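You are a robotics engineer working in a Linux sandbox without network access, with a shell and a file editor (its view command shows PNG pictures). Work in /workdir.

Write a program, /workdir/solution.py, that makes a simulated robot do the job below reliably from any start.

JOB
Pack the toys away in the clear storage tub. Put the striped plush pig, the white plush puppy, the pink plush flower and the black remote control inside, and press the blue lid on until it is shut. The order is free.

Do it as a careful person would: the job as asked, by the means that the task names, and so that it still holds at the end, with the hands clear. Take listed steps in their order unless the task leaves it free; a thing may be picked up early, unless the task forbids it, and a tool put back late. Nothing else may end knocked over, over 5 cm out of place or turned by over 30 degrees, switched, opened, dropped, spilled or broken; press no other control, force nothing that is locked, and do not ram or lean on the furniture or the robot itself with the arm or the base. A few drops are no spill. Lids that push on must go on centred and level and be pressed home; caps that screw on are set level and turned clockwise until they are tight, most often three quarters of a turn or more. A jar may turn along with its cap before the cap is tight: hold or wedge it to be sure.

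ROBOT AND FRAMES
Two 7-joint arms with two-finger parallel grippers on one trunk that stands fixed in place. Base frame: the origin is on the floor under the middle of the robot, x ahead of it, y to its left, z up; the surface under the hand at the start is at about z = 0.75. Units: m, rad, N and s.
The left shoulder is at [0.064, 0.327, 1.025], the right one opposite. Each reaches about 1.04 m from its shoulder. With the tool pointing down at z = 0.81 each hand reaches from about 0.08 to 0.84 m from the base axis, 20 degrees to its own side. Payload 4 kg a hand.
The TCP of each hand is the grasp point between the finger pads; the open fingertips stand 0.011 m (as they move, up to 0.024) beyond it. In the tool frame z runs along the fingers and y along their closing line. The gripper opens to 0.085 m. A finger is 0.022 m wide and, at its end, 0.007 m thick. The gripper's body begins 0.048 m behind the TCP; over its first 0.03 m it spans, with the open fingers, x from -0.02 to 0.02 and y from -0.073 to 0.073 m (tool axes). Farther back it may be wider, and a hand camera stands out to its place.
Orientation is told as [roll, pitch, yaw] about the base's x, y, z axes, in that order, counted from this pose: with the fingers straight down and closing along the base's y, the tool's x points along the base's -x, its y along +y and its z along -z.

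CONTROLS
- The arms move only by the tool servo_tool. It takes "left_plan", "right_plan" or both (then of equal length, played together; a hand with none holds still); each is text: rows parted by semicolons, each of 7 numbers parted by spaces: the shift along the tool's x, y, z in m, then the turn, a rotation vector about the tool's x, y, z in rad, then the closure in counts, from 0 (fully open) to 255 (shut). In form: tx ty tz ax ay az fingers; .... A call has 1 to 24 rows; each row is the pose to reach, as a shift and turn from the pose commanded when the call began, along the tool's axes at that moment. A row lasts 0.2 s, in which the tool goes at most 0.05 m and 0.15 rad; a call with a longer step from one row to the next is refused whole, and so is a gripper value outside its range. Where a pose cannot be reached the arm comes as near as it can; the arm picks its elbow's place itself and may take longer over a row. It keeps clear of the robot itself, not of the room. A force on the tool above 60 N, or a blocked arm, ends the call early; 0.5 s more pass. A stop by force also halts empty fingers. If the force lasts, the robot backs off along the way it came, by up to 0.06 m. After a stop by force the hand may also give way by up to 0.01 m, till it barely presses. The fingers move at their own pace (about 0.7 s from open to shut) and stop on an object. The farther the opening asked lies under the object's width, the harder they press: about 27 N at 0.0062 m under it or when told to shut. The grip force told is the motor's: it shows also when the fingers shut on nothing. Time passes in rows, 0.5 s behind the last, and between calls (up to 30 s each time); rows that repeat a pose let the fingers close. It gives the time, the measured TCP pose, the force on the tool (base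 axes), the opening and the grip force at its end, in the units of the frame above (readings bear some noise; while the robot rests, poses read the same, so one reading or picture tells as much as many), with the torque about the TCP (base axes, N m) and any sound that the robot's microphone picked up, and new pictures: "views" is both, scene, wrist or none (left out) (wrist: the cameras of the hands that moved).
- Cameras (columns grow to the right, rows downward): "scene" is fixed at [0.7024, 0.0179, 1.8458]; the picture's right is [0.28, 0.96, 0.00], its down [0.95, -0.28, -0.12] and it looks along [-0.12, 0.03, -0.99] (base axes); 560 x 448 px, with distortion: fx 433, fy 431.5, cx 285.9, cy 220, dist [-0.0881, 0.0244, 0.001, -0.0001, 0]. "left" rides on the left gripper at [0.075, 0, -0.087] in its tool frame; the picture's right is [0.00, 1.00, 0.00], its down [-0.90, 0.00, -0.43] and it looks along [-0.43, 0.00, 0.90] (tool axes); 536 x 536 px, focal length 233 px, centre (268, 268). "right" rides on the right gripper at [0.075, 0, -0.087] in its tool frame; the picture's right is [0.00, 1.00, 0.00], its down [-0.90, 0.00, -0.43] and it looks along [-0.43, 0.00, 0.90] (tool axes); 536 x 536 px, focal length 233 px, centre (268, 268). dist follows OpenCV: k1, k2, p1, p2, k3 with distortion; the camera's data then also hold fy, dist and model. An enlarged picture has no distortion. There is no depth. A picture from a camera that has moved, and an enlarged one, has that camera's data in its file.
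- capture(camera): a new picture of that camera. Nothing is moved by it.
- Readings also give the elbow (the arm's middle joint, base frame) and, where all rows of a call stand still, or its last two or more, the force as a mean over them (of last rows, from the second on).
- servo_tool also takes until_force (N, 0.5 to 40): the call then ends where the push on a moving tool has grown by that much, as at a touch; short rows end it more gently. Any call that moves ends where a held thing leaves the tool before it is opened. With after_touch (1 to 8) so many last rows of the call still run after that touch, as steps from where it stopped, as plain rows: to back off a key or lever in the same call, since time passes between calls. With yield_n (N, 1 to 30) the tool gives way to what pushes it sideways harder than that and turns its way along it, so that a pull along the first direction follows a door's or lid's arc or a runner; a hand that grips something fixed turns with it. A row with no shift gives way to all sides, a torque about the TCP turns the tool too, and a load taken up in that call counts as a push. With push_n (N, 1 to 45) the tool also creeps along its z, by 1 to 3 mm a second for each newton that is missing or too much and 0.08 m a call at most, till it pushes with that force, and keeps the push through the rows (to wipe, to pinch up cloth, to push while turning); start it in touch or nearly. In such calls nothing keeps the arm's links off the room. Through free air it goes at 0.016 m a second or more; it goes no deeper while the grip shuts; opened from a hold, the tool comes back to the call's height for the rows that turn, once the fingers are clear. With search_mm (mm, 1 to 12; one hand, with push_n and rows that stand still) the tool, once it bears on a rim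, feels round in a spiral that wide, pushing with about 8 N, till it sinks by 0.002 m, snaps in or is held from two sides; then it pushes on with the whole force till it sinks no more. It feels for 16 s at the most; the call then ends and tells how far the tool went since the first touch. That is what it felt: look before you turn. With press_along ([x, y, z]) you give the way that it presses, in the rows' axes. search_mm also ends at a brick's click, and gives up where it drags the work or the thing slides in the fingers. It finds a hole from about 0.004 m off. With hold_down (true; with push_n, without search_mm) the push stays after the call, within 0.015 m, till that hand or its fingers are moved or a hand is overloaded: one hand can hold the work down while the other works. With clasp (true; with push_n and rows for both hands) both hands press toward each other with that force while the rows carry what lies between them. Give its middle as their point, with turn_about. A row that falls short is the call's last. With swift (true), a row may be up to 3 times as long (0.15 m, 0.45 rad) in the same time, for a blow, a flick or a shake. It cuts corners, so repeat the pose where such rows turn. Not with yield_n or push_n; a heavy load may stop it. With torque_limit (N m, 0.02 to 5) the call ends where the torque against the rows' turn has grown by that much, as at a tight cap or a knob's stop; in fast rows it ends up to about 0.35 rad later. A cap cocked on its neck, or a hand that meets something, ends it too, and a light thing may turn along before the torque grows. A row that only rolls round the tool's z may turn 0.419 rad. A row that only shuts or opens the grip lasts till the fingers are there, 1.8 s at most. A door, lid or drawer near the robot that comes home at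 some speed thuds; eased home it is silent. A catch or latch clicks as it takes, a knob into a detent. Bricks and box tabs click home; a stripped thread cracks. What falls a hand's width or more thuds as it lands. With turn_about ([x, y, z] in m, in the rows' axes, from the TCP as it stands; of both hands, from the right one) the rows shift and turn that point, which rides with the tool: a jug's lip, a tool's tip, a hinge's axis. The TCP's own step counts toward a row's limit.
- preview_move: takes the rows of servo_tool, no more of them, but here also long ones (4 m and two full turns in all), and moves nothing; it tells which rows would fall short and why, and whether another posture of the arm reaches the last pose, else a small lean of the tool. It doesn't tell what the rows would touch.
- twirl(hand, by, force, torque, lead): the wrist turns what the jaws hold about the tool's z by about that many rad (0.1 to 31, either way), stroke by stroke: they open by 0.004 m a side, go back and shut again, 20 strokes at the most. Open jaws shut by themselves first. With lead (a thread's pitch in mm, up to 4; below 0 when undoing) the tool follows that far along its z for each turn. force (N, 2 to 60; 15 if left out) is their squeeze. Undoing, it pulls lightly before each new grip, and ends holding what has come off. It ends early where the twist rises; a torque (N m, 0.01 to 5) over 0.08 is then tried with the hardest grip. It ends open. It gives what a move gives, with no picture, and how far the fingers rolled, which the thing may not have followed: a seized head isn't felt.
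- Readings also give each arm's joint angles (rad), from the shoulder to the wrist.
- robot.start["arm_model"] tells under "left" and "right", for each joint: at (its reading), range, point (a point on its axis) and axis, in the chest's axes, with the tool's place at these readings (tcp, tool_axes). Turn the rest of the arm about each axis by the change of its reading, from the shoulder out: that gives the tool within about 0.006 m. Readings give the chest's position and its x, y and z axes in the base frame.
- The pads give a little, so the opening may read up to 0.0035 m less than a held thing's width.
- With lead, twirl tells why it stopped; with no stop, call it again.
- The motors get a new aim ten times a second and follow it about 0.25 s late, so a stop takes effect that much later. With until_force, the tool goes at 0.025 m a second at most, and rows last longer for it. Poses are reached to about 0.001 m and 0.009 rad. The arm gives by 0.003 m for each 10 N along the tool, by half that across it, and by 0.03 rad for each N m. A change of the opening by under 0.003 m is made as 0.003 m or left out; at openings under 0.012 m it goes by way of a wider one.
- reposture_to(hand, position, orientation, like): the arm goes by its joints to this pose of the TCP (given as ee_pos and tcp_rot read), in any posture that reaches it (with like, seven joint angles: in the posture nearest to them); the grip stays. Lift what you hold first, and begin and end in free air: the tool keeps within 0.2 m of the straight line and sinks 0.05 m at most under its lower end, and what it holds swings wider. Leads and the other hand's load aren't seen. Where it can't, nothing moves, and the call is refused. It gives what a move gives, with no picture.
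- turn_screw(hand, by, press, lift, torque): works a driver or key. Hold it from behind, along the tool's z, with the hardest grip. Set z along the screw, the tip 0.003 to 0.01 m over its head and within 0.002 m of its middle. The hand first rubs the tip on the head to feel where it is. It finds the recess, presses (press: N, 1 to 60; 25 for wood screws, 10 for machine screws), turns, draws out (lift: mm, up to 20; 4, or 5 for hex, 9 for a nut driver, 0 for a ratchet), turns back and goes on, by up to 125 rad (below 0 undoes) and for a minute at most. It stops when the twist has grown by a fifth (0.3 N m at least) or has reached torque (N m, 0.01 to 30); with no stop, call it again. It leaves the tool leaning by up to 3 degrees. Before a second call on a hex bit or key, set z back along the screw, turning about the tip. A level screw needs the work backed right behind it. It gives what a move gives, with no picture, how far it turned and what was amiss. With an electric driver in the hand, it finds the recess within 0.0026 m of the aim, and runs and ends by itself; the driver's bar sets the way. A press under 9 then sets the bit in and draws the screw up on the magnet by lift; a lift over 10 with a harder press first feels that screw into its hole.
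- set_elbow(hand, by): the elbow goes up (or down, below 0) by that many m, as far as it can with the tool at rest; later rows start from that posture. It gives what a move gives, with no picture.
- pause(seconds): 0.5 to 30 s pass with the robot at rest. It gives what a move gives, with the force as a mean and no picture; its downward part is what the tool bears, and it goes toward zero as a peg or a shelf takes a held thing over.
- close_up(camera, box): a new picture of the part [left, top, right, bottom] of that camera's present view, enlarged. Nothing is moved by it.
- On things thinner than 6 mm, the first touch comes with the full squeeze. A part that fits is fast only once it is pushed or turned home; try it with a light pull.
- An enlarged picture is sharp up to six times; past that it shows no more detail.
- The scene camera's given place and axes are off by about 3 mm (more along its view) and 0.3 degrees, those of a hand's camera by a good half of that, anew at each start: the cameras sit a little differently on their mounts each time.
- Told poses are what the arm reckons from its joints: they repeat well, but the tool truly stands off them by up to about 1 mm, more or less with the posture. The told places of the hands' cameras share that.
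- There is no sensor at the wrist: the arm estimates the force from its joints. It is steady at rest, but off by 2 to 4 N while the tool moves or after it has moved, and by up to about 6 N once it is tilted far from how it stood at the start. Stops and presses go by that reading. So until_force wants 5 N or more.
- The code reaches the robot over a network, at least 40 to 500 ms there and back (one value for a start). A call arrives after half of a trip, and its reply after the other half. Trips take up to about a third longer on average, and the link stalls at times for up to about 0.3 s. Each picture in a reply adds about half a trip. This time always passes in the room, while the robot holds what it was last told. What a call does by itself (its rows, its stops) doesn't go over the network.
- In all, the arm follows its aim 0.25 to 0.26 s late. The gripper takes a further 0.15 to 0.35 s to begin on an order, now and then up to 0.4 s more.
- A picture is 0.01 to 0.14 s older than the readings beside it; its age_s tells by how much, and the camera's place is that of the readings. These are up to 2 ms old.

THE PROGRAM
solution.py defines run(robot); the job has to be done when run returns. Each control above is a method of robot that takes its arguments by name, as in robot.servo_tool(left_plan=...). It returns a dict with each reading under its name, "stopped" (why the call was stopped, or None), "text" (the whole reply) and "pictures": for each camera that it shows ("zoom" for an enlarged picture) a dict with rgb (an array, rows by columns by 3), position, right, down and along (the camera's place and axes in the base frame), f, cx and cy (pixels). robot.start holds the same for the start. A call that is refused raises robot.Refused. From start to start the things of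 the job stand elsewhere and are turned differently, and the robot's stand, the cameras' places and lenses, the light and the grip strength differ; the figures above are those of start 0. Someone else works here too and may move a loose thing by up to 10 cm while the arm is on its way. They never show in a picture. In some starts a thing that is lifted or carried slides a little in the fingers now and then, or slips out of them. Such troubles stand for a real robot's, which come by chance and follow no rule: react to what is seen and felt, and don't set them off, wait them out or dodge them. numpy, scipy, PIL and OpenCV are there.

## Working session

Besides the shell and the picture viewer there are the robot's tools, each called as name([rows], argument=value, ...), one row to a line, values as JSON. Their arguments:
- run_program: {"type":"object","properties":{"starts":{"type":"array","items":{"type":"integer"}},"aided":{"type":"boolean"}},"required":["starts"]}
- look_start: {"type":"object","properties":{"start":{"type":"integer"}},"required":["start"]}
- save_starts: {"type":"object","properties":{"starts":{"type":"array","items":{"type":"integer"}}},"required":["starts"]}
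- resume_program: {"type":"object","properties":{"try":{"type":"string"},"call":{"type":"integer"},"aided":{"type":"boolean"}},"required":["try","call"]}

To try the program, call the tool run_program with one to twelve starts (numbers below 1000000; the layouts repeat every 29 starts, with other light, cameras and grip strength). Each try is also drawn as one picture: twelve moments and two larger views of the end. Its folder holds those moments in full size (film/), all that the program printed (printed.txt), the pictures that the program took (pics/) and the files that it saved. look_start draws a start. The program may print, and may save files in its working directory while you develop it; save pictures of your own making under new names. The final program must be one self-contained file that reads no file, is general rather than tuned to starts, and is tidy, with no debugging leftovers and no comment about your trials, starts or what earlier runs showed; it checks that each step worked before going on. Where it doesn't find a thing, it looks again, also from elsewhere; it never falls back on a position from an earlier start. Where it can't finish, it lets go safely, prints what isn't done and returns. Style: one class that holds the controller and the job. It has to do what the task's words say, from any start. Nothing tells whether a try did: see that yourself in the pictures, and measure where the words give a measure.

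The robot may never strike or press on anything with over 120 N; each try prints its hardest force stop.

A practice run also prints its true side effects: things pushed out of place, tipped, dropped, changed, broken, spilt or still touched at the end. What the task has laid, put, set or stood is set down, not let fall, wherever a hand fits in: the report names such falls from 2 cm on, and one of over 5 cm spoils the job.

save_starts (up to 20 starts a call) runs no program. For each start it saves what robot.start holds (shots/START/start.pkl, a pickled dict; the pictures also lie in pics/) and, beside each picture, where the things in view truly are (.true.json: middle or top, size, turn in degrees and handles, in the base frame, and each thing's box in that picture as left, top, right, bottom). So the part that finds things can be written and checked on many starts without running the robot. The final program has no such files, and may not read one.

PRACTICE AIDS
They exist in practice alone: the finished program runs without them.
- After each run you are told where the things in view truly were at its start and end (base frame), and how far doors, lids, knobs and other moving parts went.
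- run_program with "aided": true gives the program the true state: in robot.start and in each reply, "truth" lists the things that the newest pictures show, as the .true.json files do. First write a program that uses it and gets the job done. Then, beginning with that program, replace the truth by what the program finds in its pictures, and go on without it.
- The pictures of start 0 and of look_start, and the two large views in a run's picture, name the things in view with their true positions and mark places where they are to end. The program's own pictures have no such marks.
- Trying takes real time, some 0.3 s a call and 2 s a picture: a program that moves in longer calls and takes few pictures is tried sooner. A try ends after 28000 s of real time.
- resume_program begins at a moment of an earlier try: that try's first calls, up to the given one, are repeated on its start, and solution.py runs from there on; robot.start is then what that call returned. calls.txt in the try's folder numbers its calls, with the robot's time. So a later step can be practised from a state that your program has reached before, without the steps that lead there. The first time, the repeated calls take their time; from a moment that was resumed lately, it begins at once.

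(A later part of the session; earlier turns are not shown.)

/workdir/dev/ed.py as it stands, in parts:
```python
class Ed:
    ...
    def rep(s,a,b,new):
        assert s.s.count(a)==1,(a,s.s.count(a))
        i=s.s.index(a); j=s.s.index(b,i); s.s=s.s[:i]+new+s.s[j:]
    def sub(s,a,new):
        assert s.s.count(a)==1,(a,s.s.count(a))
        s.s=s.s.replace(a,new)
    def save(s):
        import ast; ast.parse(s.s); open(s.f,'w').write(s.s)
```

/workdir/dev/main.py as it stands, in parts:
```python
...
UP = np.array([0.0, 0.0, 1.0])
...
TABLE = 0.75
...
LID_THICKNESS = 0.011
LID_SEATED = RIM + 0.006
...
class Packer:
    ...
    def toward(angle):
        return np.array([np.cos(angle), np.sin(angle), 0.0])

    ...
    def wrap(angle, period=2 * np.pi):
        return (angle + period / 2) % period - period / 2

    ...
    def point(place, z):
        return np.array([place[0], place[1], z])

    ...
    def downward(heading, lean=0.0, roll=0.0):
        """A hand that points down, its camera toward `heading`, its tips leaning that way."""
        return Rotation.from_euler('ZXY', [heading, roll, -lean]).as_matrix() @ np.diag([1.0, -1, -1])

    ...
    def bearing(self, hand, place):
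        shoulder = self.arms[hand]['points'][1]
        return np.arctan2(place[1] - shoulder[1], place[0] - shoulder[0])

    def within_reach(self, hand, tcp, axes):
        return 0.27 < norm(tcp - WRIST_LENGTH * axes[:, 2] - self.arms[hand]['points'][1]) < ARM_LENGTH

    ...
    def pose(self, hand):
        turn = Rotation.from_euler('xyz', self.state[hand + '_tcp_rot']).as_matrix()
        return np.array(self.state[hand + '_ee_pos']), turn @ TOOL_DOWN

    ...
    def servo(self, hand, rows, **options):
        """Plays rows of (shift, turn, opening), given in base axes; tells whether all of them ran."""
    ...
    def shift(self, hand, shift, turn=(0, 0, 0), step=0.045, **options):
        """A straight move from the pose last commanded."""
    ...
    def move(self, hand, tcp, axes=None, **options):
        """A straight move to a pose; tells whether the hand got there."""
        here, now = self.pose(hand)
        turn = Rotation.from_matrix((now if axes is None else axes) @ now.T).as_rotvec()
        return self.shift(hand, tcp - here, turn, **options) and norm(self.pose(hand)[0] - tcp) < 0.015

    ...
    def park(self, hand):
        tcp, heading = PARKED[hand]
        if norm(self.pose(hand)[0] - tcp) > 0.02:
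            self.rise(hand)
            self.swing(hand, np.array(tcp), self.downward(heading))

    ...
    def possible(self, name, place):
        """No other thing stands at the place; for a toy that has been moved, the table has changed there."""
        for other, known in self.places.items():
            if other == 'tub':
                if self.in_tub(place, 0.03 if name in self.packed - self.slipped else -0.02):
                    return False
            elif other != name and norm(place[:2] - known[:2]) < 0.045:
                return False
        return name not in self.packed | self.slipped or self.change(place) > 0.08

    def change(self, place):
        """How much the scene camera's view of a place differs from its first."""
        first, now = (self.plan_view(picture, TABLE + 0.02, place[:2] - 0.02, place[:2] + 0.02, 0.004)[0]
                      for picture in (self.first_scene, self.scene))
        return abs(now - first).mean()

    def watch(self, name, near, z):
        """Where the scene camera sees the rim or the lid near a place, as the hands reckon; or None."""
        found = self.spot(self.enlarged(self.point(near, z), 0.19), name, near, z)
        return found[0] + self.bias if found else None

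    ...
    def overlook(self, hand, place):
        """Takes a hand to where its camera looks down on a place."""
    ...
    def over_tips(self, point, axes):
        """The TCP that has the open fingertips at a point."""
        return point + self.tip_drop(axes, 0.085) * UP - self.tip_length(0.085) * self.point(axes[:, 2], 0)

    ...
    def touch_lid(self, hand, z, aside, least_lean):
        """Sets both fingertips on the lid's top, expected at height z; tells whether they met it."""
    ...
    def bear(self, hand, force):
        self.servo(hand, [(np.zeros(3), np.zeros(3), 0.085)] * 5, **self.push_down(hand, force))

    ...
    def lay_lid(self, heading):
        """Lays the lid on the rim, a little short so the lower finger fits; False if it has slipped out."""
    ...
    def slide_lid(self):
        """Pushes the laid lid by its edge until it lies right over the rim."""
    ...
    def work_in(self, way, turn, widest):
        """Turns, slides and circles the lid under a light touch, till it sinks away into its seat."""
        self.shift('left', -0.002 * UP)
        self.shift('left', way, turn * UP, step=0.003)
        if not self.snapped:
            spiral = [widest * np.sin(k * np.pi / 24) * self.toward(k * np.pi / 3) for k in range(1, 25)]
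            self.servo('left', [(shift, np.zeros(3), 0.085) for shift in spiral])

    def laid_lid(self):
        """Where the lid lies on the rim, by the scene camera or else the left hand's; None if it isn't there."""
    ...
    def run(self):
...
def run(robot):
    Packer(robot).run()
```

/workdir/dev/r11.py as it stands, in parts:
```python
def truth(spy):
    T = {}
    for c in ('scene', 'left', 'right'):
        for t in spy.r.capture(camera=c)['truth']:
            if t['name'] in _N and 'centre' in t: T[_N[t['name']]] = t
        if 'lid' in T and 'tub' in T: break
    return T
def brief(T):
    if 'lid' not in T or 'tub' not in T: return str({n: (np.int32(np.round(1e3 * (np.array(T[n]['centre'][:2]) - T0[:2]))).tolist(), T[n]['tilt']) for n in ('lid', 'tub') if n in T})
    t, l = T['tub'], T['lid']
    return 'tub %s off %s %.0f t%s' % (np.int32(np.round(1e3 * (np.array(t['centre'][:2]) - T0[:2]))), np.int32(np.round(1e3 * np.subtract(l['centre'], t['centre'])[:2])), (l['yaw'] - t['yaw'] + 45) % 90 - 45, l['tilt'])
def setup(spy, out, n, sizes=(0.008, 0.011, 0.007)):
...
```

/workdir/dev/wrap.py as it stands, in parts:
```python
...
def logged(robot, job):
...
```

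```bash
cd /workdir && cat -n dev/main.py | sed -n 770,1100p
```

```text
   770	        if not options:
   771	            raise RuntimeError('the tub is out of reach')
   772	        return min(options)[1]
   773	
   774	    def over_tips(self, point, axes):
   775	        """The TCP that has the open fingertips at a point."""
   776	        return point + self.tip_drop(axes, 0.085) * UP - self.tip_length(0.085) * self.point(axes[:, 2], 0)
   777	
   778	    def push_down(self, hand, force):
   779	        """The options that make a call push straight down with this force."""
   780	        return {'push_n': force, 'press_along': list(-self.pose(hand)[1][2])}
   781	
   782	    def touch_lid(self, hand, z, aside, least_lean):
   783	        """Sets both fingertips on the lid's top, expected at height z; tells whether they met it."""
   784	        place = self.places['lid']
   785	        for lean in np.arange(least_lean, 0.9, 0.05):
   786	            axes = self.downward(self.bearing(hand, place) + aside, lean)
   787	            tcp = self.over_tips(self.point(place, z), axes)
   788	            if self.within_reach(hand, tcp + 0.04 * UP, axes):
   789	                break
   790	        self.opening[hand] = 0.085
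   791	        self.move(hand, tcp + 0.04 * UP, axes)
   792	        self.move(hand, tcp + 0.015 * UP, axes, step=0.005, until_force=10)
   793	        return not self.shift(hand, -0.027 * UP, step=0.003, until_force=6)
   794	
   795	    def bear(self, hand, force):
   796	        self.servo(hand, [(np.zeros(3), np.zeros(3), 0.085)] * 5, **self.push_down(hand, force))
   797	
   798	    def drag_lid(self, way, turn):
   799	        """Slides and turns the lid on the table under both fingertips."""
   800	        if self.touch_lid('right', TABLE + LID_THICKNESS, -turn / 2, -0.15):
   801	            self.bear('right', 12)
   802	            self.shift('right', way, turn * UP, step=0.018, **self.push_down('right', 12))
   803	            self.places['lid'] = self.places['lid'] + [*way[:2], turn]
   804	        self.shift('right', 0.04 * UP)
   805	
   806	    def push_lid(self, distance):
   807	        """Pushes the lid along y by its edge: under a finger's weight its skirt catches on the table's trim."""
   808	        place, ahead = self.places['lid'], np.sign(distance) * np.array([0, 1.0, 0])
   809	        angles = np.array([-0.38, 0.38]) - ahead[1] * np.pi / 2
   810	        one, other = (self.radius(*OUTLINES['lid'], angle - place[2]) * self.toward(angle) for angle in angles)
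   811	        outward = np.arctan2(one[0] - other[0], other[1] - one[1])
   812	        axes = self.downward(outward, 0.2)
   813	        tcp = self.over_tips(self.point(place, TABLE + 0.0035) + (one + other) / 2 + 0.01 * self.toward(outward), axes)
   814	        self.opening['right'] = 0.085
   815	        self.move('right', tcp - 0.015 * ahead + 0.035 * UP, axes)
   816	        if self.move('right', tcp - 0.015 * ahead, axes, step=0.005, until_force=10):
   817	            self.move('right', tcp + abs(distance) * ahead, axes, step=0.01)
   818	            self.places['lid'] = place + distance * np.array([0, 1, 0])
   819	        self.shift('right', 0.04 * UP - 0.01 * ahead, step=0.02)
   820	
   821	    def first_leg(self, place, way):
   822	        """The whole way for the lid if that clears the plant, else the start of the better way round it."""
   823	        def room(leg):
   824	            parts = np.linspace(0.2, 1, 9)[:, None]
   825	            path = place[:2] + np.vstack([parts * leg, leg + parts * (way - leg)])[:, :2]
   826	            return min(0.2, norm(path - self.places['plant'][:2], axis=1).min())
   827	
   828	        return max((way, way * [0, 1, 0], way * [1, 0, 0]), key=room) if 'plant' in self.places else way
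   829	
   830	    def bring_lid_to_edge(self, skew):
   831	        """Slides the lid until it stands out over the table's right edge; gives the heading to take it with."""
   832	        for _ in range(8):
   833	            place = self.find('right', 'lid')
   834	            turn = self.wrap(LID_HEADING - skew - place[2], np.pi / 2)
   835	            way = self.point(self.edges + [0.21, 0.16] - place[:2], 0)
   836	            if abs(way[0]) < 0.04 and way[1] > -0.1 and abs(turn) < 0.17:
   837	                reach = self.radius(*OUTLINES['lid'], skew) - LID_BITE
   838	                rest = self.edges[1] + reach * np.sin(LID_HEADING - turn) - 0.025 - place[1]
   839	                if abs(rest) < 0.008:
   840	                    return LID_HEADING - turn
   841	                self.push_lid(rest)
   842	            elif way[1] > 0.033:
   843	                self.push_lid(way[1])
   844	            else:
   845	                self.drag_lid(self.first_leg(place, way), turn)
   846	        raise RuntimeError('the lid could not be slid to the edge')
   847	
   848	    def take_lid(self, heading):
   849	        """Takes the lid by its faces at the table's edge; tells whether it is held."""
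   850	        place = self.places['lid']
   851	        ahead, axes = self.toward(heading), self.level(heading)
   852	        back = self.radius(*OUTLINES['lid'], heading - place[2]) + self.tip_length(LID_THICKNESS) - LID_BITE
   853	        tcp = self.point(place, TABLE + LID_THICKNESS / 2) - back * ahead
   854	        self.opening['right'] = 0.04
   855	        self.swing('right', tcp - 0.045 * ahead + 0.19 * UP, axes, LEVEL_POSTURE)
   856	        self.move('right', tcp - 0.045 * ahead, axes)
   857	        seen = self.watch('lid', place, LOOKS['lid'][0])
   858	        if seen is not None and norm(seen[:2] - place[:2]) > 0.02:
   859	            self.places['lid'] = seen
   860	            return False
   861	        self.move('right', tcp, axes, step=0.005, until_force=10)
   862	        self.grip('right', 0)
   863	        if self.holds('right', FIRM_GRIP):
   864	            self.shift('right', 0.03 * UP, step=0.015)
   865	        if self.holds('right', FIRM_GRIP):
   866	            return True
   867	        self.grip('right', 0.04)
   868	        self.shift('right', -0.05 * ahead, step=0.02)
   869	        return False
   870	
   871	    def carry_lid(self, heading):
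   872	        """Carries the lid to above the tub; tells whether it is still held."""
   873	        tcp, axes = self.lid_pose(heading, LID_SHORT - LID_BITE)
   874	        start, halfway = self.pose('right'), self.level((heading + LID_HEADING) / 2)
   875	        wrist = self.point(self.arms['right']['points'][1] + 0.4 * self.toward(0), 0.93)
   876	        way = [(start[0] + [0.05, 0.07, 0.11], start[1]), (wrist + WRIST_LENGTH * halfway[:, 2], halfway),
   877	               (self.point(tcp, 0.96), axes)]
   878	        for goal in way:
   879	            arrived = self.move('right', *goal)
   880	            if not self.holds('right', FIRM_GRIP):
   881	                return False
   882	        if not arrived:
   883	            for goal in (way[1], way[0], start):
   884	                self.move('right', *goal)
   885	            raise RuntimeError('the arm could not bring the lid to the tub')
   886	        return True
   887	
   888	    def lay_lid(self, heading):
   889	        """Lays the lid on the rim, a little short so the lower finger fits; False if it has slipped out."""
   890	        tcp, axes = self.lid_pose(heading, LID_SHORT - LID_BITE)
   891	        want, deeper = self.places['tub'] - LID_SHORT * axes[:, 2], 0.0
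   892	        for lift in (0.04, 0.02, 0.02):
   893	            self.move('right', tcp + lift * UP, axes, step=0.015)
   894	            if not self.holds('right', FIRM_GRIP):
   895	                return False
   896	            lid = self.watch('lid', want, tcp[2] + lift - LID_DROOP)
   897	            if lid is not None:
   898	                spin = Rotation.from_rotvec(self.wrap(want[2] - lid[2], np.pi / 2) * UP)
   899	                tcp = self.point(want, tcp[2]) + spin.apply(tcp - self.point(lid, tcp[2]))
   900	                axes, deeper = spin.as_matrix() @ axes, 0.0
   901	                # A lid that has slid deeper into the fingers is laid as much shorter.
   902	                while self.in_tub(tcp + self.tip_length(LID_THICKNESS) * axes[:, 2], 0.006):
   903	                    tcp, deeper = tcp - 0.001 * axes[:, 2], deeper + 0.001
   904	        self.move('right', tcp, axes, step=0.005)
   905	        for back in (LID_BITE + deeper + 0.015, 0.02, 0.02):
   906	            self.grip('right', 0.03)
   907	            self.shift('right', -back * axes[:, 2], step=0.01)
   908	            self.grip('right', 0)
   909	            if not self.holds('right', FIRM_GRIP):
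   910	                return True
   911	        raise RuntimeError('the lid clings to the fingers')
   912	
   913	    def slide_lid(self):
   914	        """Pushes the laid lid by its edge until it lies right over the rim."""
   915	        tub, ahead = self.places['tub'], self.pose('right')[1][:, 2]
   916	        heading = np.arctan2(ahead[1], ahead[0])
   917	        self.move('right', *self.lid_pose(heading, 0.008), step=0.004, until_force=10)
   918	        lid = self.watch('lid', tub, RIM + 0.003)
   919	        rest = 0.008 if lid is None else np.clip(self.point(tub - lid, 0) @ ahead, 0, 0.016)
   920	        self.shift('right', rest * ahead, step=0.003, until_force=10)
   921	        self.shift('right', -0.03 * ahead, step=0.015)
   922	
   923	    def work_in(self, way, turn, widest):
   924	        """Turns, slides and circles the lid under a light touch, till it sinks away into its seat."""
   925	        self.shift('left', -0.002 * UP)
   926	        self.shift('left', way, turn * UP, step=0.003)
   927	        if not self.snapped:
   928	            spiral = [widest * np.sin(k * np.pi / 24) * self.toward(k * np.pi / 3) for k in range(1, 25)]
   929	            self.servo('left', [(shift, np.zeros(3), 0.085) for shift in spiral])
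   930	
   931	    def laid_lid(self):
   932	        """Where the lid lies on the rim, by the scene camera or else the left hand's; None if it isn't there."""
   933	        self.park('left')
   934	        tub, z = self.places['tub'], RIM + 0.002
   935	        found = [self.watch('lid', tub, z)]
   936	        if found[0] is None:
   937	            self.overlook('left', tub)
   938	            _, found = self.examine('left', 'lid', tub, z=z)
   939	        return found[0] if found and self.in_tub(found[0], -0.03) else None
   940	
   941	    def press_lid(self):
   942	        """Presses the lid until it has snapped home; False if it isn't on the tub."""
   943	        self.park('right')
   944	        for widest in (0.006, 0.009, 0.012, 0.009, 0.006):
   945	            tub, lid = self.places['tub'], self.laid_lid()
   946	            if lid is None:
   947	                return False
   948	            self.places['lid'] = lid
   949	            turn = self.wrap(tub[2] - lid[2], np.pi / 2)
   950	            self.overlook('left', lid)
   951	            if self.touch_lid('left', LID_SEATED, -turn / 2, 0.1):
   952	                if not self.snapped:
   953	                    self.work_in(self.point(tub - lid, 0), turn, widest)
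   954	                for force in (15, 22, 28):
   955	                    self.bear('left', force)
   956	            self.shift('left', 0.06 * UP)
   957	            if self.snapped:
   958	                return True
   959	        raise RuntimeError('the lid did not snap home')
   960	
   961	    def close_tub(self):
   962	        tub = self.find('left', 'tub')
   963	        self.park('left')
   964	        rim = self.watch('tub', tub, RIM)
   965	        self.bias = np.zeros(3) if rim is None else self.point(tub - rim, 0)
   966	        self.find_edges()
   967	        for _ in range(5):
   968	            if self.take_lid(self.bring_lid_to_edge(self.plan_lid() - self.places['tub'][2])):
   969	                rim = self.watch('tub', self.places['tub'], RIM)
   970	                self.places['tub'] = self.places['tub'] if rim is None else rim
   971	                heading = self.plan_lid()
   972	                if self.carry_lid(heading) and self.lay_lid(heading):
   973	                    self.slide_lid()
   974	                if self.press_lid():
   975	                    return
   976	        raise RuntimeError('the lid could not be laid on the tub')
   977	
   978	    # The job
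   979	
   980	    def let_go(self):
   981	        """Sets down whatever a hand still holds and takes both hands away."""
   982	        if self.holds('left'):
   983	            self.hover(*self.last_grasp)
   984	        for hand in PARKED:
   985	            if self.holds(hand):
   986	                self.shift(hand, (TABLE - self.pose(hand)[0][2]) * UP, step=0.005, until_force=8)
   987	                self.grip(hand, 0.06)
   988	                self.shift(hand, -0.05 * self.pose(hand)[1][:, 2])
   989	            self.park(hand)
   990	
   991	    def run(self):
   992	        try:
   993	            self.pack_toys()
   994	            self.close_tub()
   995	        except (RuntimeError, self.robot.Refused) as trouble:
   996	            print('Stopped:', trouble)
   997	        self.let_go()
   998	        undone = [f'the {name} is not in the tub' for name in GRASPS if name not in self.packed]
   999	        undone += [] if self.snapped else ['the lid is not shut']
  1000	        print('Not done: ' + ', '.join(undone) if undone else 'The toys are in the tub and the lid is shut.')
  1001	
  1002	
  1003	def run(robot):
  1004	    Packer(robot).run()
```

```bash
cd /workdir && cat dev/wrap.py dev/mk.sh dev/r11.py dev/ed.py; cat dev/counter; ls runs | tail -20
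```

```text
# ---------------- development wrapper ----------------
import time as _time, pickle as _pickle, json as _json
np.set_printoptions(precision=4, suppress=True, linewidth=170)
_N = {'plush puppy': 'puppy', 'plush flower': 'flower', 'striped plush pig': 'pig', 'remote control': 'remote',
      'storage tub': 'tub', 'tub lid': 'lid', 'artificial plant': 'plant'}
class Spy:
    def __init__(s, r):
        s.r = r; s.start = r.start; s.Refused = r.Refused; s.n = 0; s.T = {}; s.t = 0; s.log = []; s.note(r.start)
    def note(s, out):
        for t in out.get('truth') or []:
            if t['name'] in _N and 'centre' in t:
                n = _N[t['name']]; o = s.T.get(n)
                if o and norm(np.subtract(o['centre'], t['centre'])) > 0.004:
                    print(f'    ~ {n} {o["centre"]} -> {t["centre"]} yaw {t.get("yaw")} tilt {t.get("tilt")} top {t.get("top_z")}')
                if not o or norm(np.subtract(o['centre'], t['centre'])) > 0.004: s.T[n] = t
                s.T['_' + n] = t
            if t['name'] in ('drive stick', 'light button') and abs(t['now']) > (3 if 'stick' in t['name'] else 0.0005): print('    !', t['name'], t['now'])
    def __getattr__(s, name):
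        def f(**k):
            s.n += 1
            try: out = getattr(s.r, name)(**k)
            except s.Refused as e:
                print(f'[{s.n}] {name} REFUSED {str(e)[:200]}'); raise
            if name in ('servo_tool', 'reposture_to'):
                h = k.get('hand') or ('left' if 'left_plan' in k else 'right')
                ex = [l.replace('the force on the tool changed by as much as was asked; the commanded pose now lies on the row', 'TOUCH#').split('#')[0][:140] for l in out['text'].split('\n') if l and not l.startswith(('stops so far', 'hardest press', 'left_', 'right_', 'chest', 'time', 'left joints', 'right joints', 'truth'))]
                print(f'[{s.n}] {out["time"]:.0f}s {name[:5]} {h[0]} {out[h+"_ee_pos"]} w {out[h+"_gripper_width"]} F {out[h+"_contact_force"]}', str(np.round(out[h + '_joint angles'], 1).tolist()).replace(',', '') + ' e%.2f' % out[h + '_elbow'][2] if name[0] == 'r' or h == 'right' else '', ex or '')
            else: print(f'[{s.n}] {name} {k}', [l for l in out['text'].split('\n') if 'heard' in l] or '')
            s.note(out)
            if name in ('capture', 'close_up'):
                s.log.append(dict(n=s.n, truth=out.get('truth'), w={h: out.get(h + '_gripper_width') for h in ('left', 'right')}))
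            return out
        return f
class Dev(Packer):
    def err(s, name, p):
        t = s.robot.T.get('_' + name)
        if not t: return ''
        e = 'err mm %s' % np.round(1e3 * (p[:2] - t['centre'][:2]), 1)
        if 'yaw' in t: e += ' %.1f deg' % np.degrees(s.wrap(p[2] - np.radians(t['yaw']), 2 * np.pi / LOOKS[name][1]))
        return e + (' z %s tilt %s' % (t['centre'][2], t.get('tilt')) if name == 'lid' else '')
    def candidates(s, pic, name, *a):
        f = super().candidates(pic, name, *a)
        print('    cand', name, ' '.join('%.2f%s' % (sc, np.round(p, 3)) for sc, p in f[:2]), s.err(name, f[0][1]) if f else '')
        return f
    def bear(s, *a):
        super().bear(*a); o = s.robot.T; print('    bear', a[1], 'lid', o.get('_lid', {}).get('centre'), o.get('_lid', {}).get('yaw'), 'tub', o.get('_tub', {}).get('centre'), o.get('_tub', {}).get('yaw'))
    def change(s, place):
        r = super().change(place)
        if r > 0.05: print('    change', place[:2], '%.2f' % r)
        return r
    def watch(s, name, near, z):
        r = super().watch(name, near, z); print('    watch', name, r, '' if r is None else s.err(name, r), 'tub', s.places['tub']); return r
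    def trace(s, pic, name, place, z, *a, **k):
        f = super().trace(pic, name, place, z, *a, **k)
        if f[0] > 0.35 or pic['position'][2] < 1.04: print('    trace' if pic['position'][2] > 1.04 else '    lowtrc', name, '%.2f' % f[0], f[1], s.err(name, f[1]))
        return f
for _m in [m for m in vars(Packer) if m in ('pick', 'stow', 'release', 'find', 'approach', 'find_edges', 'drag_lid', 'push_lid', 'plan_lid', 'take_lid', 'lay_lid', 'press_lid', 'survey', 'slide_lid', 'plan_grasp')]:
    def _w(m):
        def f(s, *a, **k):
            if m != 'plan_grasp': print('==', m, [x for x in a if np.isscalar(x)])
            r = getattr(Packer, m)(s, *a, **k)
            if m == 'plan_grasp' and r: print('    plan', r[0], 'head %.2f lean %.2f roll %.2f' % (np.arctan2(r[1][1, 0], r[1][0, 0]), np.arcsin(r[1][2, 0]), np.arcsin(r[1][2, 1])), 'gap %.3f' % s.clearance(*r, GRASPS[a[0]][3], {a[0]}))
            if m in ('take_lid', 'plan_lid', 'lay_lid'): print('   ->', r)
            if m == 'find_edges': print('   ->', s.edges)
            return r
        return f
    setattr(Dev, _m, _w(_m))
def run(robot):
    logged(robot, lambda spy: Dev(spy).run())
def logged(robot, job):
    import contextlib, traceback
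    spy = Spy(robot)
    with open('log.txt', 'w') as f, contextlib.redirect_stdout(f):
        try: job(spy)
        except Exception: traceback.print_exc(file=f); print('CRASH')
    _json.dump(spy.log, open('truthlog.json', 'w'))
    L = open('log.txt').read().split('\n')
    print('picks', sum(l.startswith('== pick') for l in L), 'surveys', sum(l.startswith('== survey') for l in L), 'stowlooks', sum(l.startswith("== find ['left") for l in L), 'drags', sum(l.startswith('== drag') for l in L), 'pushes', sum(l.startswith('== push') for l in L), 'presses', sum('bear 22' in l for l in L), 'takes', sum(l.startswith('== take') for l in L), 'stick', sum('!' in l for l in L), 'refused', sum('REFUSED' in l for l in L), 'lost', sum('left the tool' in l for l in L), 'short', sum('out of reach' in l for l in L), '|', ' '.join(l for l in L[-4:] if not l.startswith(('[', ' '))))

def resumed(robot, start, **places):
    st = _pickle.load(open('/workdir/shots/%d/start.pkl' % start, 'rb'))
    spy = robot if isinstance(robot, Spy) else Spy(robot); spy.start = st; d = Dev(spy); d.state = spy.pause(seconds=0.5); d.scene = d.picture('scene')
    d.packed = set(GRASPS); d.places = {k: np.array(v, float) for k, v in places.items()}
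    return d
def pulltest(d, heading, far=True):
    spy = d.robot; spy.capture(camera='scene'); t = spy.T['_lid']; c = np.array(t['centre']); ax = d.level(heading); a = ax[:, 2]
    g = c - (d.radius(*OUTLINES['lid'], heading - np.radians(t['yaw'])) + 0.0238 - 0.0045) * a
    if far: d.swing('right', g - 0.05 * a + 0.1 * UP, ax, d.posture('right', g, ax, (0.8, 1.2, -0.5, 1.0, 0.6, -1.2, 1.9)))
    d.opening['right'] = 0.028; d.move('right', g - 0.025 * a, ax); d.move('right', g, ax, step=0.006); d.grip('right', 0)
    d.shift('right', 0.015 * UP, step=0.005); out = spy.capture(camera='right'); w = d.width('right')
    T = {t['name']: t for t in out['truth'] if 'centre' in t}; l, b = T.get('tub lid', {}), T.get('storage tub', {})
    print('PULL', 'w', w, 'lid', l.get('centre'), l.get('tilt'), 'tub', b.get('centre'), b.get('tilt'), 'LATCHED' if b.get('tilt', 0) > 1 else 'NOT LATCHED')
    d.shift('right', -0.015 * UP, step=0.005); d.grip('right', 0.028); d.shift('right', -0.025 * a)
    return b.get('tilt', 0) > 1
#!/bin/bash
cat /workdir/dev/main.py /workdir/dev/wrap.py $1 > /workdir/solution.py
def truth(spy):
    T = {}
    for c in ('scene', 'left', 'right'):
        for t in spy.r.capture(camera=c)['truth']:
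            if t['name'] in _N and 'centre' in t: T[_N[t['name']]] = t
        if 'lid' in T and 'tub' in T: break
    return T
def brief(T):
    if 'lid' not in T or 'tub' not in T: return str({n: (np.int32(np.round(1e3 * (np.array(T[n]['centre'][:2]) - T0[:2]))).tolist(), T[n]['tilt']) for n in ('lid', 'tub') if n in T})
    t, l = T['tub'], T['lid']
    return 'tub %s off %s %.0f t%s' % (np.int32(np.round(1e3 * (np.array(t['centre'][:2]) - T0[:2]))), np.int32(np.round(1e3 * np.subtract(l['centre'], t['centre'])[:2])), (l['yaw'] - t['yaw'] + 45) % 90 - 45, l['tilt'])
def setup(spy, out, n, sizes=(0.008, 0.011, 0.007)):
    global T0
    st = _pickle.load(open('/workdir/shots/26/start.pkl', 'rb')); now = spy.r.pause(seconds=0.5)
    st.update({k: now[k] for k in ('chest position', 'chest axes')}); spy.start = st
    d = Dev(spy); d.state = now; d.scene = d.picture('scene'); d.packed = set(GRASPS); d.opening = {'left': 0.0, 'right': 0.0}
    ahead = d.pose('right')[1][:, 2]; heading = np.arctan2(ahead[1], ahead[0])
    d.shift('right', -0.05 * ahead); T = truth(spy); d.shift('right', 0.05 * ahead)
    T0 = np.array([*T['tub']['centre'][:2], np.radians(T['tub']['yaw'])]); d.places['tub'] = T0
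    T = truth(spy); c = np.array(T['lid']['centre']); d.bias = d.point(c - d.watch('lid', c, c[2]), 0)
    a = heading + np.pi + np.radians((90, -90, 50, -50, 120, -120, 0, 75)[n % 8]); e = sizes[n % 3]
    d.places['tub'] = T0 + [e * np.cos(a), e * np.sin(a), 0.03 * np.sin(5 * n)]
    out.append('#%d inject %s' % (n, np.round((d.places['tub'] - T0) * [1e3, 1e3, 57.3])))
    return d, heading
def run(robot):
    out = []
    n = int(open('/workdir/dev/counter').read()); open('/workdir/dev/counter', 'w').write(str(n + 1))
    def job(spy):
        d, heading = setup(spy, out, n)
        d.lay_lid(heading); d.slide_lid(); out.append('slid ' + brief(truth(spy))); d.park('right')
        for k, L in enumerate((0.012, 0.012, 0.018, 0.018)):
            lid = d.laid_lid(); d.overlook('left', lid); d.grip('left', 0)
            b = d.bearing('left', lid)
            for lean in np.arange(0.1, 0.9, 0.05):
                axes = d.downward(b, lean); tcp = d.point(lid, LID_SEATED) + d.tip_drop(axes, 0) * UP - d.tip_length(0) * d.point(axes[:, 2], 0)
                if d.within_reach('left', tcp + 0.04 * UP, axes): break
            d.move('left', tcp + 0.04 * UP, axes); d.move('left', tcp + 0.015 * UP, axes, step=0.005, until_force=10); d.shift('left', -0.027 * UP, step=0.003, until_force=6)
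            z = d.pose('left')[0][2] - tcp[2]
            if d.snapped: out.append('snapped at touch'); break
            d.shift('left', -0.002 * UP); u = b + d.wrap(lid[2] - b, np.pi / 2) + k * np.pi / 4
            for w in (d.toward(u), d.toward(u + np.pi / 2)):
                d.servo('left', [(L * np.sin(j * np.pi / 8) * w, np.zeros(3), 0) for j in range(1, 17)])
                f = d.state['left_contact_force'][2]; out.append('F%.0f%s' % (f, ' snap' if d.snapped else ''))
            d.shift('left', 0.05 * UP); d.park('left'); T = truth(spy); out.append('z%.0f ' % (1e3 * z) + brief(T))
            if T['lid']['tilt'] == 0 and T['lid']['centre'][2] < 0.8555: break
    logged(robot, job); print(' | '.join(out))
class Ed:
    def __init__(s,f='/workdir/dev/main.py'): s.f=f; s.s=open(f).read()
    def rep(s,a,b,new):
        assert s.s.count(a)==1,(a,s.s.count(a))
        i=s.s.index(a); j=s.s.index(b,i); s.s=s.s[:i]+new+s.s[j:]
    def sub(s,a,new):
        assert s.s.count(a)==1,(a,s.s.count(a))
        s.s=s.s.replace(a,new)
    def save(s):
        import ast; ast.parse(s.s); open(s.f,'w').write(s.s)
3077_start25
077_start26
077_start27
077_start28
078_start22
078_start24
078_start26
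080_start26
081_start24
082_start24
083_start26
084_start26
085_start26
086_start26
087_start26
088_start26
089_start26
090_start26
091_start26
092_start26
```

```bash
cd /workdir && cp dev/main.py dev/main_v8a.py && cat > dev/e1.py <<'EOF'
from ed import Ed
e = Ed()
# 1: a slipped toy may have fallen back where it lay
e.rep('''        """No other thing stands at the place; for a toy''', '''        for other, known''',
'''        """No other thing stands at the place; a toy that has been moved has changed the table or fallen back."""
''')
e.sub('''        return name not in self.packed | self.slipped or self.change(place) > 0.08
''', '''        if name in self.slipped and norm(place[:2] - self.last_grasp[0][:2]) < 0.045:
            return True
        return name not in self.packed | self.slipped or self.change(place) > 0.08
''')
# 3: feel the tilt
e.rep('''    def touch_lid(self''', '''    def bear(self''', '''    def touch_lid(self, hand, place, z, aside, least_lean):
        """Sets both fingertips on the lid's top, expected at height z; gives the height they met it at, or None."""
        for lean in np.arange(least_lean, 0.9, 0.05):
            axes = self.downward(self.bearing(hand, place) + aside, lean)
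            tcp = self.over_tips(self.point(place, z), axes)
            if self.within_reach(hand, tcp + 0.04 * UP, axes):
                break
        self.opening[hand] = 0.085
        self.move(hand, tcp + 0.04 * UP, axes)
        self.move(hand, tcp + 0.015 * UP, axes, step=0.005, until_force=10)
        if self.shift(hand, -0.027 * UP, step=0.003, until_force=6):
            return None
        return z + self.pose(hand)[0][2] - tcp[2]

''')
e.sub("self.touch_lid('right', TABLE + LID_THICKNESS, -turn / 2, -0.15)", "self.touch_lid('right', self.places['lid'], TABLE + LID_THICKNESS, -turn / 2, -0.15)")
e.sub("self.touch_lid('left', LID_SEATED, -turn / 2, 0.1)", "self.touch_lid('left', lid, LID_SEATED, -turn / 2, 0.1)")
e.sub('''    def press_lid(self):''', '''    def feel_slope(self, lid):
        """The slope of the lid's top. One that has missed its seat hangs low where it stands out over the rim."""
        slope = np.zeros(3)
        for angle in self.bearing('left', lid) + np.radians([45, 135, 225, 315]):
            height = self.touch_lid('left', lid + 0.05 * self.toward(angle), LID_SEATED, 0, 0.1)
            slope += (height or LID_SEATED) * self.toward(angle) / 0.1
            self.shift('left', 0.02 * UP)
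        return slope

    def press_lid(self):''')
e.save()
EOF
cd dev && python3 e1.py && cd .. && python3 - <<'EOF'
s = open('/workdir/dev/r11.py').read()
head = s[:s.index('def run(robot):')]
open('/workdir/dev/rhead.py', 'w').write(head)
open('/workdir/dev/r12.py', 'w').write(head + '''def run(robot):
    out = []
    n = int(open('/workdir/dev/counter').read()); open('/workdir/dev/counter', 'w').write(str(n + 1))
    def job(spy):
        d, heading = setup(spy, out, n)
        d.lay_lid(heading); d.slide_lid(); d.park('right')
        for k in range(4):
            lid = d.laid_lid(); d.overlook('left', lid); out.append(brief(truth(spy)))
            s = d.feel_slope(lid); out.append('slope %s' % np.round(1e3 * s[:2]))
            if d.snapped: out.append('snap at feel'); break
            h = d.touch_lid('left', lid, LID_SEATED, 0, 0.1); out.append('h%.1f' % (1e3 * (h - LID_SEATED)))
            d.shift('left', -0.002 * UP); f0 = d.state['left_contact_force'][2]
            d.shift('left', 0.012 * s / norm(s), step=0.002); out.append('F%.0f>%.0f%s' % (f0, d.state['left_contact_force'][2], ' snap' if d.snapped else ''))
            for f in (15, 22, 28): d.bear('left', f)
            d.shift('left', 0.05 * UP)
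            if d.snapped: out.append('SNAP'); break
        d.overlook('left', lid); out.append(brief(truth(spy)))
    logged(robot, job); print(' | '.join(out))
''')
EOF
dev/mk.sh /workdir/dev/r12.py; echo 0 > dev/counter
```

```text
(no output)
```

resume_program(try="077_start26", call=112, aided=true)

```text
start 26: the program ran to its end; ended at 317 s after 54 calls; force stops 0; side effects: none; picture: runs/093_start26/film.png
truly, at the start (base frame, m): remote control middle [0.366, 0.233, 0.761], turned 80.0 degrees; storage tub top [0.583, 0.371, 0.753], turned 75.0 degrees; striped plush pig middle [0.4, -0.104, 0.776]; storage tub middle [0.583, 0.371, 0.802], turned 75.0 degrees; plush puppy middle [0.74, 0.081, 0.768]; plush flower middle [0.592, -0.049, 0.768]; drive stick middle [0.37, 0.277, 0.787], turned to -0.0 degrees (shut 0.0, open 25.0); artificial plant middle [0.583, 0.084, 0.781], turned -129.0 degrees
truly, at the end (base frame, m): remote control middle [0.57, 0.324, 0.764], turned 161.0 degrees; striped plush pig middle [0.611, 0.332, 0.802]; storage tub middle [0.583, 0.371, 0.802], turned 75.0 degrees; plush puppy middle [0.606, 0.385, 0.81]; plush flower middle [0.588, 0.394, 0.77]; tub lid middle [0.584, 0.367, 0.854], turned -104.0 degrees; drive stick middle [0.527, 0.335, 0.79], turned to -0.0 degrees (shut 0.0, open 25.0); artificial plant middle [0.583, 0.084, 0.781], turned -129.0 degrees
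truly, parts that move: drive stick turns from 0 (shut) to 25 (open) degrees: -0 at the start, -0 to -0 on the way, -0 at the end; front wheels turns from 0 (shut) to 360 (open) degrees: 6 at the start, 6 to 6 on the way, 6 at the end; rear wheels turns from 0 (shut) to 360 (open) degrees: 0 at the start, 0 to 0 on the way, 0 at the end; test button slides from 0 (shut) to 3 (open) mm: -0 at the start, -0 to -0 on the way, -0 at the end
picks 0 surveys 0 stowlooks 0 drags 0 pushes 0 presses 1 takes 0 stick 0 refused 0 lost 0 short 0 | 
#0 inject [ 7. -4.  0.] | tub [0 0] off [ 2 -8] 1 t2 | slope [-7. 23.] | h3.1 | F3>-1 | SNAP | tub [0 0] off [ 1 -4] 1 t0
```

resume_program(try="077_start26", call=112, aided=true)

```text
start 26: the program ran to its end; ended at 459 s after 144 calls; force stops 0; side effects: none; picture: runs/094_start26/film.png
truly, at the start (base frame, m): remote control middle [0.366, 0.233, 0.761], turned 80.0 degrees; storage tub top [0.583, 0.371, 0.753], turned 75.0 degrees; striped plush pig middle [0.4, -0.104, 0.776]; storage tub middle [0.583, 0.371, 0.802], turned 75.0 degrees; plush puppy middle [0.74, 0.081, 0.768]; plush flower middle [0.592, -0.049, 0.768]; drive stick middle [0.37, 0.277, 0.787], turned to -0.0 degrees (shut 0.0, open 25.0); artificial plant middle [0.583, 0.084, 0.781], turned -129.0 degrees
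truly, at the end (base frame, m): remote control middle [0.577, 0.326, 0.764], turned 158.0 degrees; striped plush pig middle [0.618, 0.333, 0.801]; storage tub middle [0.593, 0.373, 0.802], turned 73.0 degrees; plush puppy middle [0.611, 0.385, 0.81]; plush flower middle [0.592, 0.394, 0.77]; tub lid middle [0.588, 0.361, 0.857], turned -107.0 degrees; drive stick middle [0.535, 0.339, 0.79], turned to -0.0 degrees (shut 0.0, open 25.0); artificial plant middle [0.583, 0.084, 0.781], turned -129.0 degrees
truly, parts that move: drive stick turns from 0 (shut) to 25 (open) degrees: -0 at the start, -0.1 to -0 on the way, -0 at the end; front wheels turns from 0 (shut) to 360 (open) degrees: 6 at the start, 6 to 6 on the way, 6 at the end; rear wheels turns from 0 (shut) to 360 (open) degrees: 0 at the start, 0 to 0 on the way, 0 at the end; test button slides from 0 (shut) to 3 (open) mm: -0 at the start, -0 to -0 on the way, -0 at the end
picks 0 surveys 0 stowlooks 0 drags 0 pushes 0 presses 4 takes 0 stick 0 refused 0 lost 0 short 0 | 
#1 inject [-10.   5.  -2.] | tub [0 0] off [-21 -30] -3 t3 | slope [16. 14.] | h4.2 | F2>1 | tub [3 1] off [-16 -26] 0 t2 | slope [19. 15.] | h3.9 | F2>2 | tub [7 1] off [-13 -22] 0 t2 | slope [16. 18.] | h3.5 | F2>2 | tub [9 2] off [ -9 -18] 0 t2 | slope [13. 21.] | h3.3 | F4>4 | tub [10  2] off [ -5 -12] 0 t2
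```

resume_program(try="077_start26", call=112, aided=true)

```text
start 26: the program ran to its end; ended at 460 s after 144 calls; force stops 0; side effects: none; picture: runs/095_start26/film.png
truly, at the start (base frame, m): remote control middle [0.366, 0.233, 0.761], turned 80.0 degrees; storage tub top [0.583, 0.371, 0.753], turned 75.0 degrees; striped plush pig middle [0.4, -0.104, 0.776]; storage tub middle [0.583, 0.371, 0.802], turned 75.0 degrees; plush puppy middle [0.74, 0.081, 0.768]; plush flower middle [0.592, -0.049, 0.768]; drive stick middle [0.37, 0.277, 0.787], turned to -0.0 degrees (shut 0.0, open 25.0); artificial plant middle [0.583, 0.084, 0.781], turned -129.0 degrees
truly, at the end (base frame, m): remote control middle [0.571, 0.324, 0.764], turned 161.0 degrees; striped plush pig middle [0.611, 0.332, 0.801]; storage tub middle [0.584, 0.371, 0.802], turned 75.0 degrees; plush puppy middle [0.607, 0.385, 0.81]; plush flower middle [0.589, 0.394, 0.77]; tub lid middle [0.58, 0.356, 0.857], turned -108.0 degrees; drive stick middle [0.528, 0.335, 0.79], turned to -0.0 degrees (shut 0.0, open 25.0); artificial plant middle [0.583, 0.084, 0.781], turned -129.0 degrees
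truly, parts that move: drive stick turns from 0 (shut) to 25 (open) degrees: -0 at the start, -0 to -0 on the way, -0 at the end; front wheels turns from 0 (shut) to 360 (open) degrees: 6 at the start, 6 to 6 on the way, 6 at the end; rear wheels turns from 0 (shut) to 360 (open) degrees: 0 at the start, 0 to 0 on the way, 0 at the end; test button slides from 0 (shut) to 3 (open) mm: -0 at the start, -0 to -0 on the way, -0 at the end
picks 0 surveys 0 stowlooks 0 drags 0 pushes 0 presses 4 takes 0 stick 0 refused 0 lost 0 short 0 | 
#2 inject [ 3. -6. -1.] | tub [0 0] off [ -7 -42] -2 t3 | slope [ 3. 16.] | h4.5 | F4>2 | tub [0 0] off [ -6 -35] -2 t3 | slope [ 5. 16.] | h4.2 | F3>2 | tub [1 0] off [ -4 -29] -3 t2 | slope [ 1. 18.] | h4.4 | F4>3 | tub [0 0] off [ -2 -21] -3 t2 | slope [-2. 17.] | h3.9 | F6>4 | tub [1 0] off [ -4 -15] -3 t2
```

```bash
cd /workdir && head -60 runs/095_start26/log.txt | cut -c1-210
```

```text
[1] capture {'camera': 'scene'} 
[2] 242s servo r [0.4942, 0.1984, 0.9603] w 0.0105 F [-0.1, 3.4, 0.9] [0.2 1.1 -0.7 2.0 0.5 -1.2 2.1] e1.21 
    ~ lid [0.566, 0.342, 0.946] -> [0.544, 0.298, 0.946] yaw -104.0 tilt 8 top None
[3] 243s servo r [0.5163, 0.2428, 0.9606] w 0.0105 F [-2.2, 2.9, 1.0] [0.3 1.1 -0.7 1.9 0.4 -1.1 2.0] e1.20 
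    ~ lid [0.544, 0.298, 0.946] -> [0.566, 0.343, 0.946] yaw -104.0 tilt 8 top None
[4] close_up {'camera': 'scene', 'box': [300, 53, 444, 197]} 
    cand lid 0.47[0.568 0.341 1.361] 0.15[0.6   0.315 0.838] err mm [ 2. -2.] 2.0 deg z 0.946 tilt 8
    trace lid 0.49 [0.5661 0.3352 1.3061] err mm [ 0.1 -7.8] -1.2 deg z 0.946 tilt 8
    trace lid 0.49 [0.5661 0.3352 1.3058] err mm [ 0.1 -7.8] -1.2 deg z 0.946 tilt 8
    watch lid [0.5661 0.3352 1.3058] err mm [ 0.1 -7.8] -1.2 deg z 0.946 tilt 8 tub [0.583 0.371 1.309]
== lay_lid [np.float64(1.1087809011834686)]
[5] 246s servo r [0.5227, 0.2345, 0.8947] w 0.0105 F [-1.7, 2.6, 1.5] [0.3 1.3 -0.7 1.8 0.5 -1.1 2.1] e1.14 
    ~ lid [0.566, 0.343, 0.946] -> [0.572, 0.335, 0.879] yaw -104.0 tilt 9 top None
[6] close_up {'camera': 'scene', 'box': [300, 66, 437, 203]} 
    cand lid 0.41[0.576 0.336 1.257] 0.41[0.572 0.32  1.257] err mm [4.4 0.7] -4.0 deg z 0.878 tilt 9
    trace lid 0.45 [0.5752 0.3339 1.3001] err mm [ 3.2 -1.1] -1.5 deg z 0.878 tilt 9
    trace lid 0.45 [0.5722 0.321  1.307 ] err mm [  0.2 -14. ] -1.1 deg z 0.878 tilt 9
    watch lid [0.572  0.3287 1.307 ] err mm [ 0.  -6.3] -1.1 deg z 0.878 tilt 9 tub [0.5858 0.3646 1.2927]
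[7] 247s servo r [0.5159, 0.2391, 0.8741] w 0.0105 F [-1.1, 2.5, 3.2] [0.3 1.3 -0.6 1.8 0.5 -1.2 2.1] e1.12 
    ~ lid [0.572, 0.335, 0.879] -> [0.57, 0.338, 0.866] yaw -106.0 tilt 5 top None
[8] close_up {'camera': 'scene', 'box': [299, 69, 434, 204]} 
    cand lid 0.53[0.572 0.336 1.257] 0.13[0.592 0.39  1.152] err mm [ 2.4 -1.3] -2.0 deg z 0.866 tilt 5
    trace lid 0.57 [0.5719 0.3365 1.2723] err mm [ 1.9 -0.5] -1.1 deg z 0.866 tilt 5
    trace lid 0.53 [0.5711 0.3324 1.2704] err mm [ 1.1 -4.6] -1.2 deg z 0.866 tilt 5
    watch lid [0.5718 0.3442 1.2723] err mm [1.8 7.2] -1.1 deg z 0.866 tilt 5 tub [0.5858 0.3646 1.2927]
[9] 248s servo r [0.5204, 0.2302, 0.8747] w 0.0105 F [-1.5, 3.4, 1.7] [0.3 1.3 -0.6 1.8 0.6 -1.2 2.1] e1.13 
    ~ lid [0.57, 0.338, 0.866] -> [0.572, 0.33, 0.866] yaw -105.0 tilt 5 top None
[10] close_up {'camera': 'scene', 'box': [299, 69, 434, 204]} 
    cand lid 0.51[0.574 0.328 1.257] 0.14[0.594 0.38  1.152] err mm [ 2.4 -2.3] -3.0 deg z 0.866 tilt 5
    trace lid 0.58 [0.5746 0.3291 1.2819] err mm [ 2.6 -0.9] -1.6 deg z 0.866 tilt 5
    trace lid 0.53 [0.5746 0.3291 1.2814] err mm [ 2.6 -0.9] -1.6 deg z 0.866 tilt 5
    watch lid [0.5745 0.3369 1.2819] err mm [2.5 6.9] -1.6 deg z 0.866 tilt 5 tub [0.5858 0.3646 1.2927]
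[11] 250s servo r [0.5194, 0.2315, 0.8563] w 0.0105 F [-1.7, 3.0, 5.3] [0.3 1.4 -0.6 1.8 0.6 -1.2 2.1] e1.10 
    ~ lid [0.572, 0.33, 0.866] -> [0.572, 0.332, 0.859] yaw -105.0 tilt 1 top None
[12] 252s servo r [0.5187, 0.2316, 0.8543] w 0.0307 F [0.3, 3.4, 1.4] [0.3 1.4 -0.6 1.8 0.6 -1.2 2.1] e1.11 
[13] 253s servo r [0.5015, 0.1946, 0.8554] w 0.0307 F [-0.4, 5.1, 1.4] [0.2 1.4 -0.6 1.9 0.6 -1.3 2.1] e1.11 
[14] 254s servo r [0.5014, 0.1946, 0.8551] w 0.0 F [-0.5, 5.3, 0.9] [0.2 1.4 -0.6 1.9 0.6 -1.3 2.1] e1.11 
   -> True
== slide_lid []
[15] 257s servo r [0.521, 0.2302, 0.8546] w 0.0 F [-1.7, 0.5, 3.2] [0.3 1.4 -0.6 1.8 0.6 -1.2 2.1] e1.11 
    ~ lid [0.572, 0.332, 0.859] -> [0.588, 0.353, 0.871] yaw -107.0 tilt 11 top None
[16] close_up {'camera': 'scene', 'box': [309, 68, 441, 200]} 
    cand lid 0.38[0.592 0.359 1.257] err mm [3.8 5.6] -1.0 deg z 0.872 tilt 11
    trace lid 0.36 [0.5914 0.356  1.2118] err mm [3.4 3. ] -3.6 deg z 0.872 tilt 11
    watch lid [0.5913 0.3638 1.2118] err mm [ 3.3 10.8] -3.6 deg z 0.872 tilt 11 tub [0.5858 0.3646 1.2927]
[17] 258s servo r [0.5209, 0.2304, 0.8545] w 0.0 F [-1.5, 1.0, 3.4] [0.3 1.4 -0.6 1.8 0.6 -1.2 2.1] e1.11 
[18] 260s servo r [0.5084, 0.2039, 0.8542] w 0.0 F [-0.3, 5.1, 3.0] [0.2 1.4 -0.6 1.9 0.6 -1.2 2.1] e1.11 
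    ~ lid [0.588, 0.353, 0.871] -> [0.576, 0.329, 0.86] yaw -107.0 tilt 5 top None
[19] 261s servo r [0.5081, 0.203, 0.9698] w 0.0 F [-0.7, 2.7, 1.5] [0.2 1.1 -0.7 2.0 0.5 -1.1 2.0] e1.22 
[20] 271s repos r [0.2002, -0.6497, 1.1001] w 0.0 F [0.7, 0.9, 0.3] [-1.0 0.1 0.1 1.6 -0.0 1.5 -0.0] e1.44 
[21] close_up {'camera': 'scene', 'box': [309, 68, 441, 200]} 
    cand lid 0.65[0.578 0.331 1.257] 0.22[0.588 0.363 1.257] err mm [1.8 1.6] -1.0 deg z 0.858 tilt 3
    trace lid 0.57 [0.5783 0.3301 1.2718] err mm [2.3 1.1] -0.1 deg z 0.858 tilt 3
    watch lid [0.5781 0.3379 1.2718] err mm [2.1 8.9] -0.1 deg z 0.858 tilt 3 tub [0.5858 0.3646 1.2927]
[22] 275s repos l [0.4212, 0.3365, 0.9899] w 0.0 F [-0.3, 1.0, -1.4] [-0.1 -0.1 -0.1 2.2 -0.0 0.5 0.0] e1.44 
[23] 278s servo l [0.6122, 0.373, 0.912] w 0.0853 F [1.2, 2.0, 0.7]  
[24] 280s servo l [0.612, 0.374, 0.8866] w 0.0853 F [0.1, 0.7, -0.4]  
[25] 282s servo l [0.6117, 0.3736, 0.8763] w 0.0853 F [-0.1, 1.0, 0.3]  ['stopped in row 7 (left hand): TOUCH']
[26] 283s servo l [0.6115, 0.3734, 0.8959] w 0.0853 F [-0.8, 0.7, 0.3]  
[27] 284s servo l [0.5411, 0.3736, 0.9125] w 0.0853 F [0.4, -0.5, -0.8]  
```

```bash
cd /workdir && cat > dev/e1.py <<'EOF'
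from ed import Ed
e = Ed()
e.rep('''    def work_in(self''', '''    def laid_lid(self''', '''    def work_in(self, way, turn):
        """Slides, turns and twists the lid under a light touch, till it sinks away into its seat."""
        self.shift('left', -0.003 * UP)
        self.shift('left', way, turn * UP, step=0.003)
        if not self.snapped:
            self.servo('left', [(np.zeros(3), 0.08 * np.sin(k * np.pi / 4) * UP, 0.085) for k in range(1, 9)])

''')
e.rep('''    def press_lid(self):''', '''    def close_tub''', '''    def press_lid(self):
        """Presses the lid until it has snapped home; False if it isn't on the tub."""
        self.park('right')
        for attempt in range(7):
            tub, lid = self.places['tub'], self.laid_lid()
            if lid is None:
                return False
            self.places['lid'] = lid
            way, turn = self.point(tub - lid, 0), self.wrap(tub[2] - lid[2], np.pi / 2)
            self.overlook('left', lid)
            # The tub may have been nudged unseen under the lid, so later attempts go by feel.
            slope = self.feel_slope(lid) if attempt else np.zeros(3)
            if norm(slope) > 0.008:
                uphill = slope / norm(slope)
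                way = max(way @ uphill, 0.015) * uphill
            if self.touch_lid('left', lid, LID_SEATED, -turn / 2, 0.1):
                if not self.snapped:
                    self.work_in(way, turn)
                for force in (15, 22, 28):
                    self.bear('left', force)
            self.shift('left', 0.06 * UP)
            if self.snapped:
                return True
        raise RuntimeError('the lid did not snap home')

''')
e.save()
EOF
cd dev && python3 e1.py && cd .. && python3 - <<'EOF'
head = open('/workdir/dev/rhead.py').read()
head = head.replace("""    T = truth(spy); c = np.array(T['lid']['centre']); d.bias = d.point(c - d.watch('lid', c, c[2]), 0)
""", """    d.bias = np.array(BIAS)
""")
open('/workdir/dev/rhead.py', 'w').write(head)
open('/workdir/dev/r12.py', 'w').write(head + '''BIAS = (-0.0023, -0.001, 0)
def spyon(d, spy, out):
    laid, feel = d.laid_lid, d.feel_slope
    def a():
        r = laid(); out.append(brief(truth(spy))); return r
    def b(lid):
        r = feel(lid); out.append('slope %s' % np.round(1e3 * r[:2])); return r
    d.laid_lid, d.feel_slope = a, b
def run(robot):
    out = []
    n = int(open('/workdir/dev/counter').read()); open('/workdir/dev/counter', 'w').write(str(n + 1))
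    def job(spy):
        d, heading = setup(spy, out, n, (0.008, 0.011, 0.014)); spyon(d, spy, out)
        d.lay_lid(heading); d.slide_lid()
        try: out.append(str(d.press_lid()))
        except RuntimeError as e: out.append(str(e))
        out.append(brief(truth(spy)))
    logged(robot, job); print(' | '.join(out))
''')
EOF
dev/mk.sh /workdir/dev/r12.py; echo 0 > dev/counter
```

```text
(no output)
```

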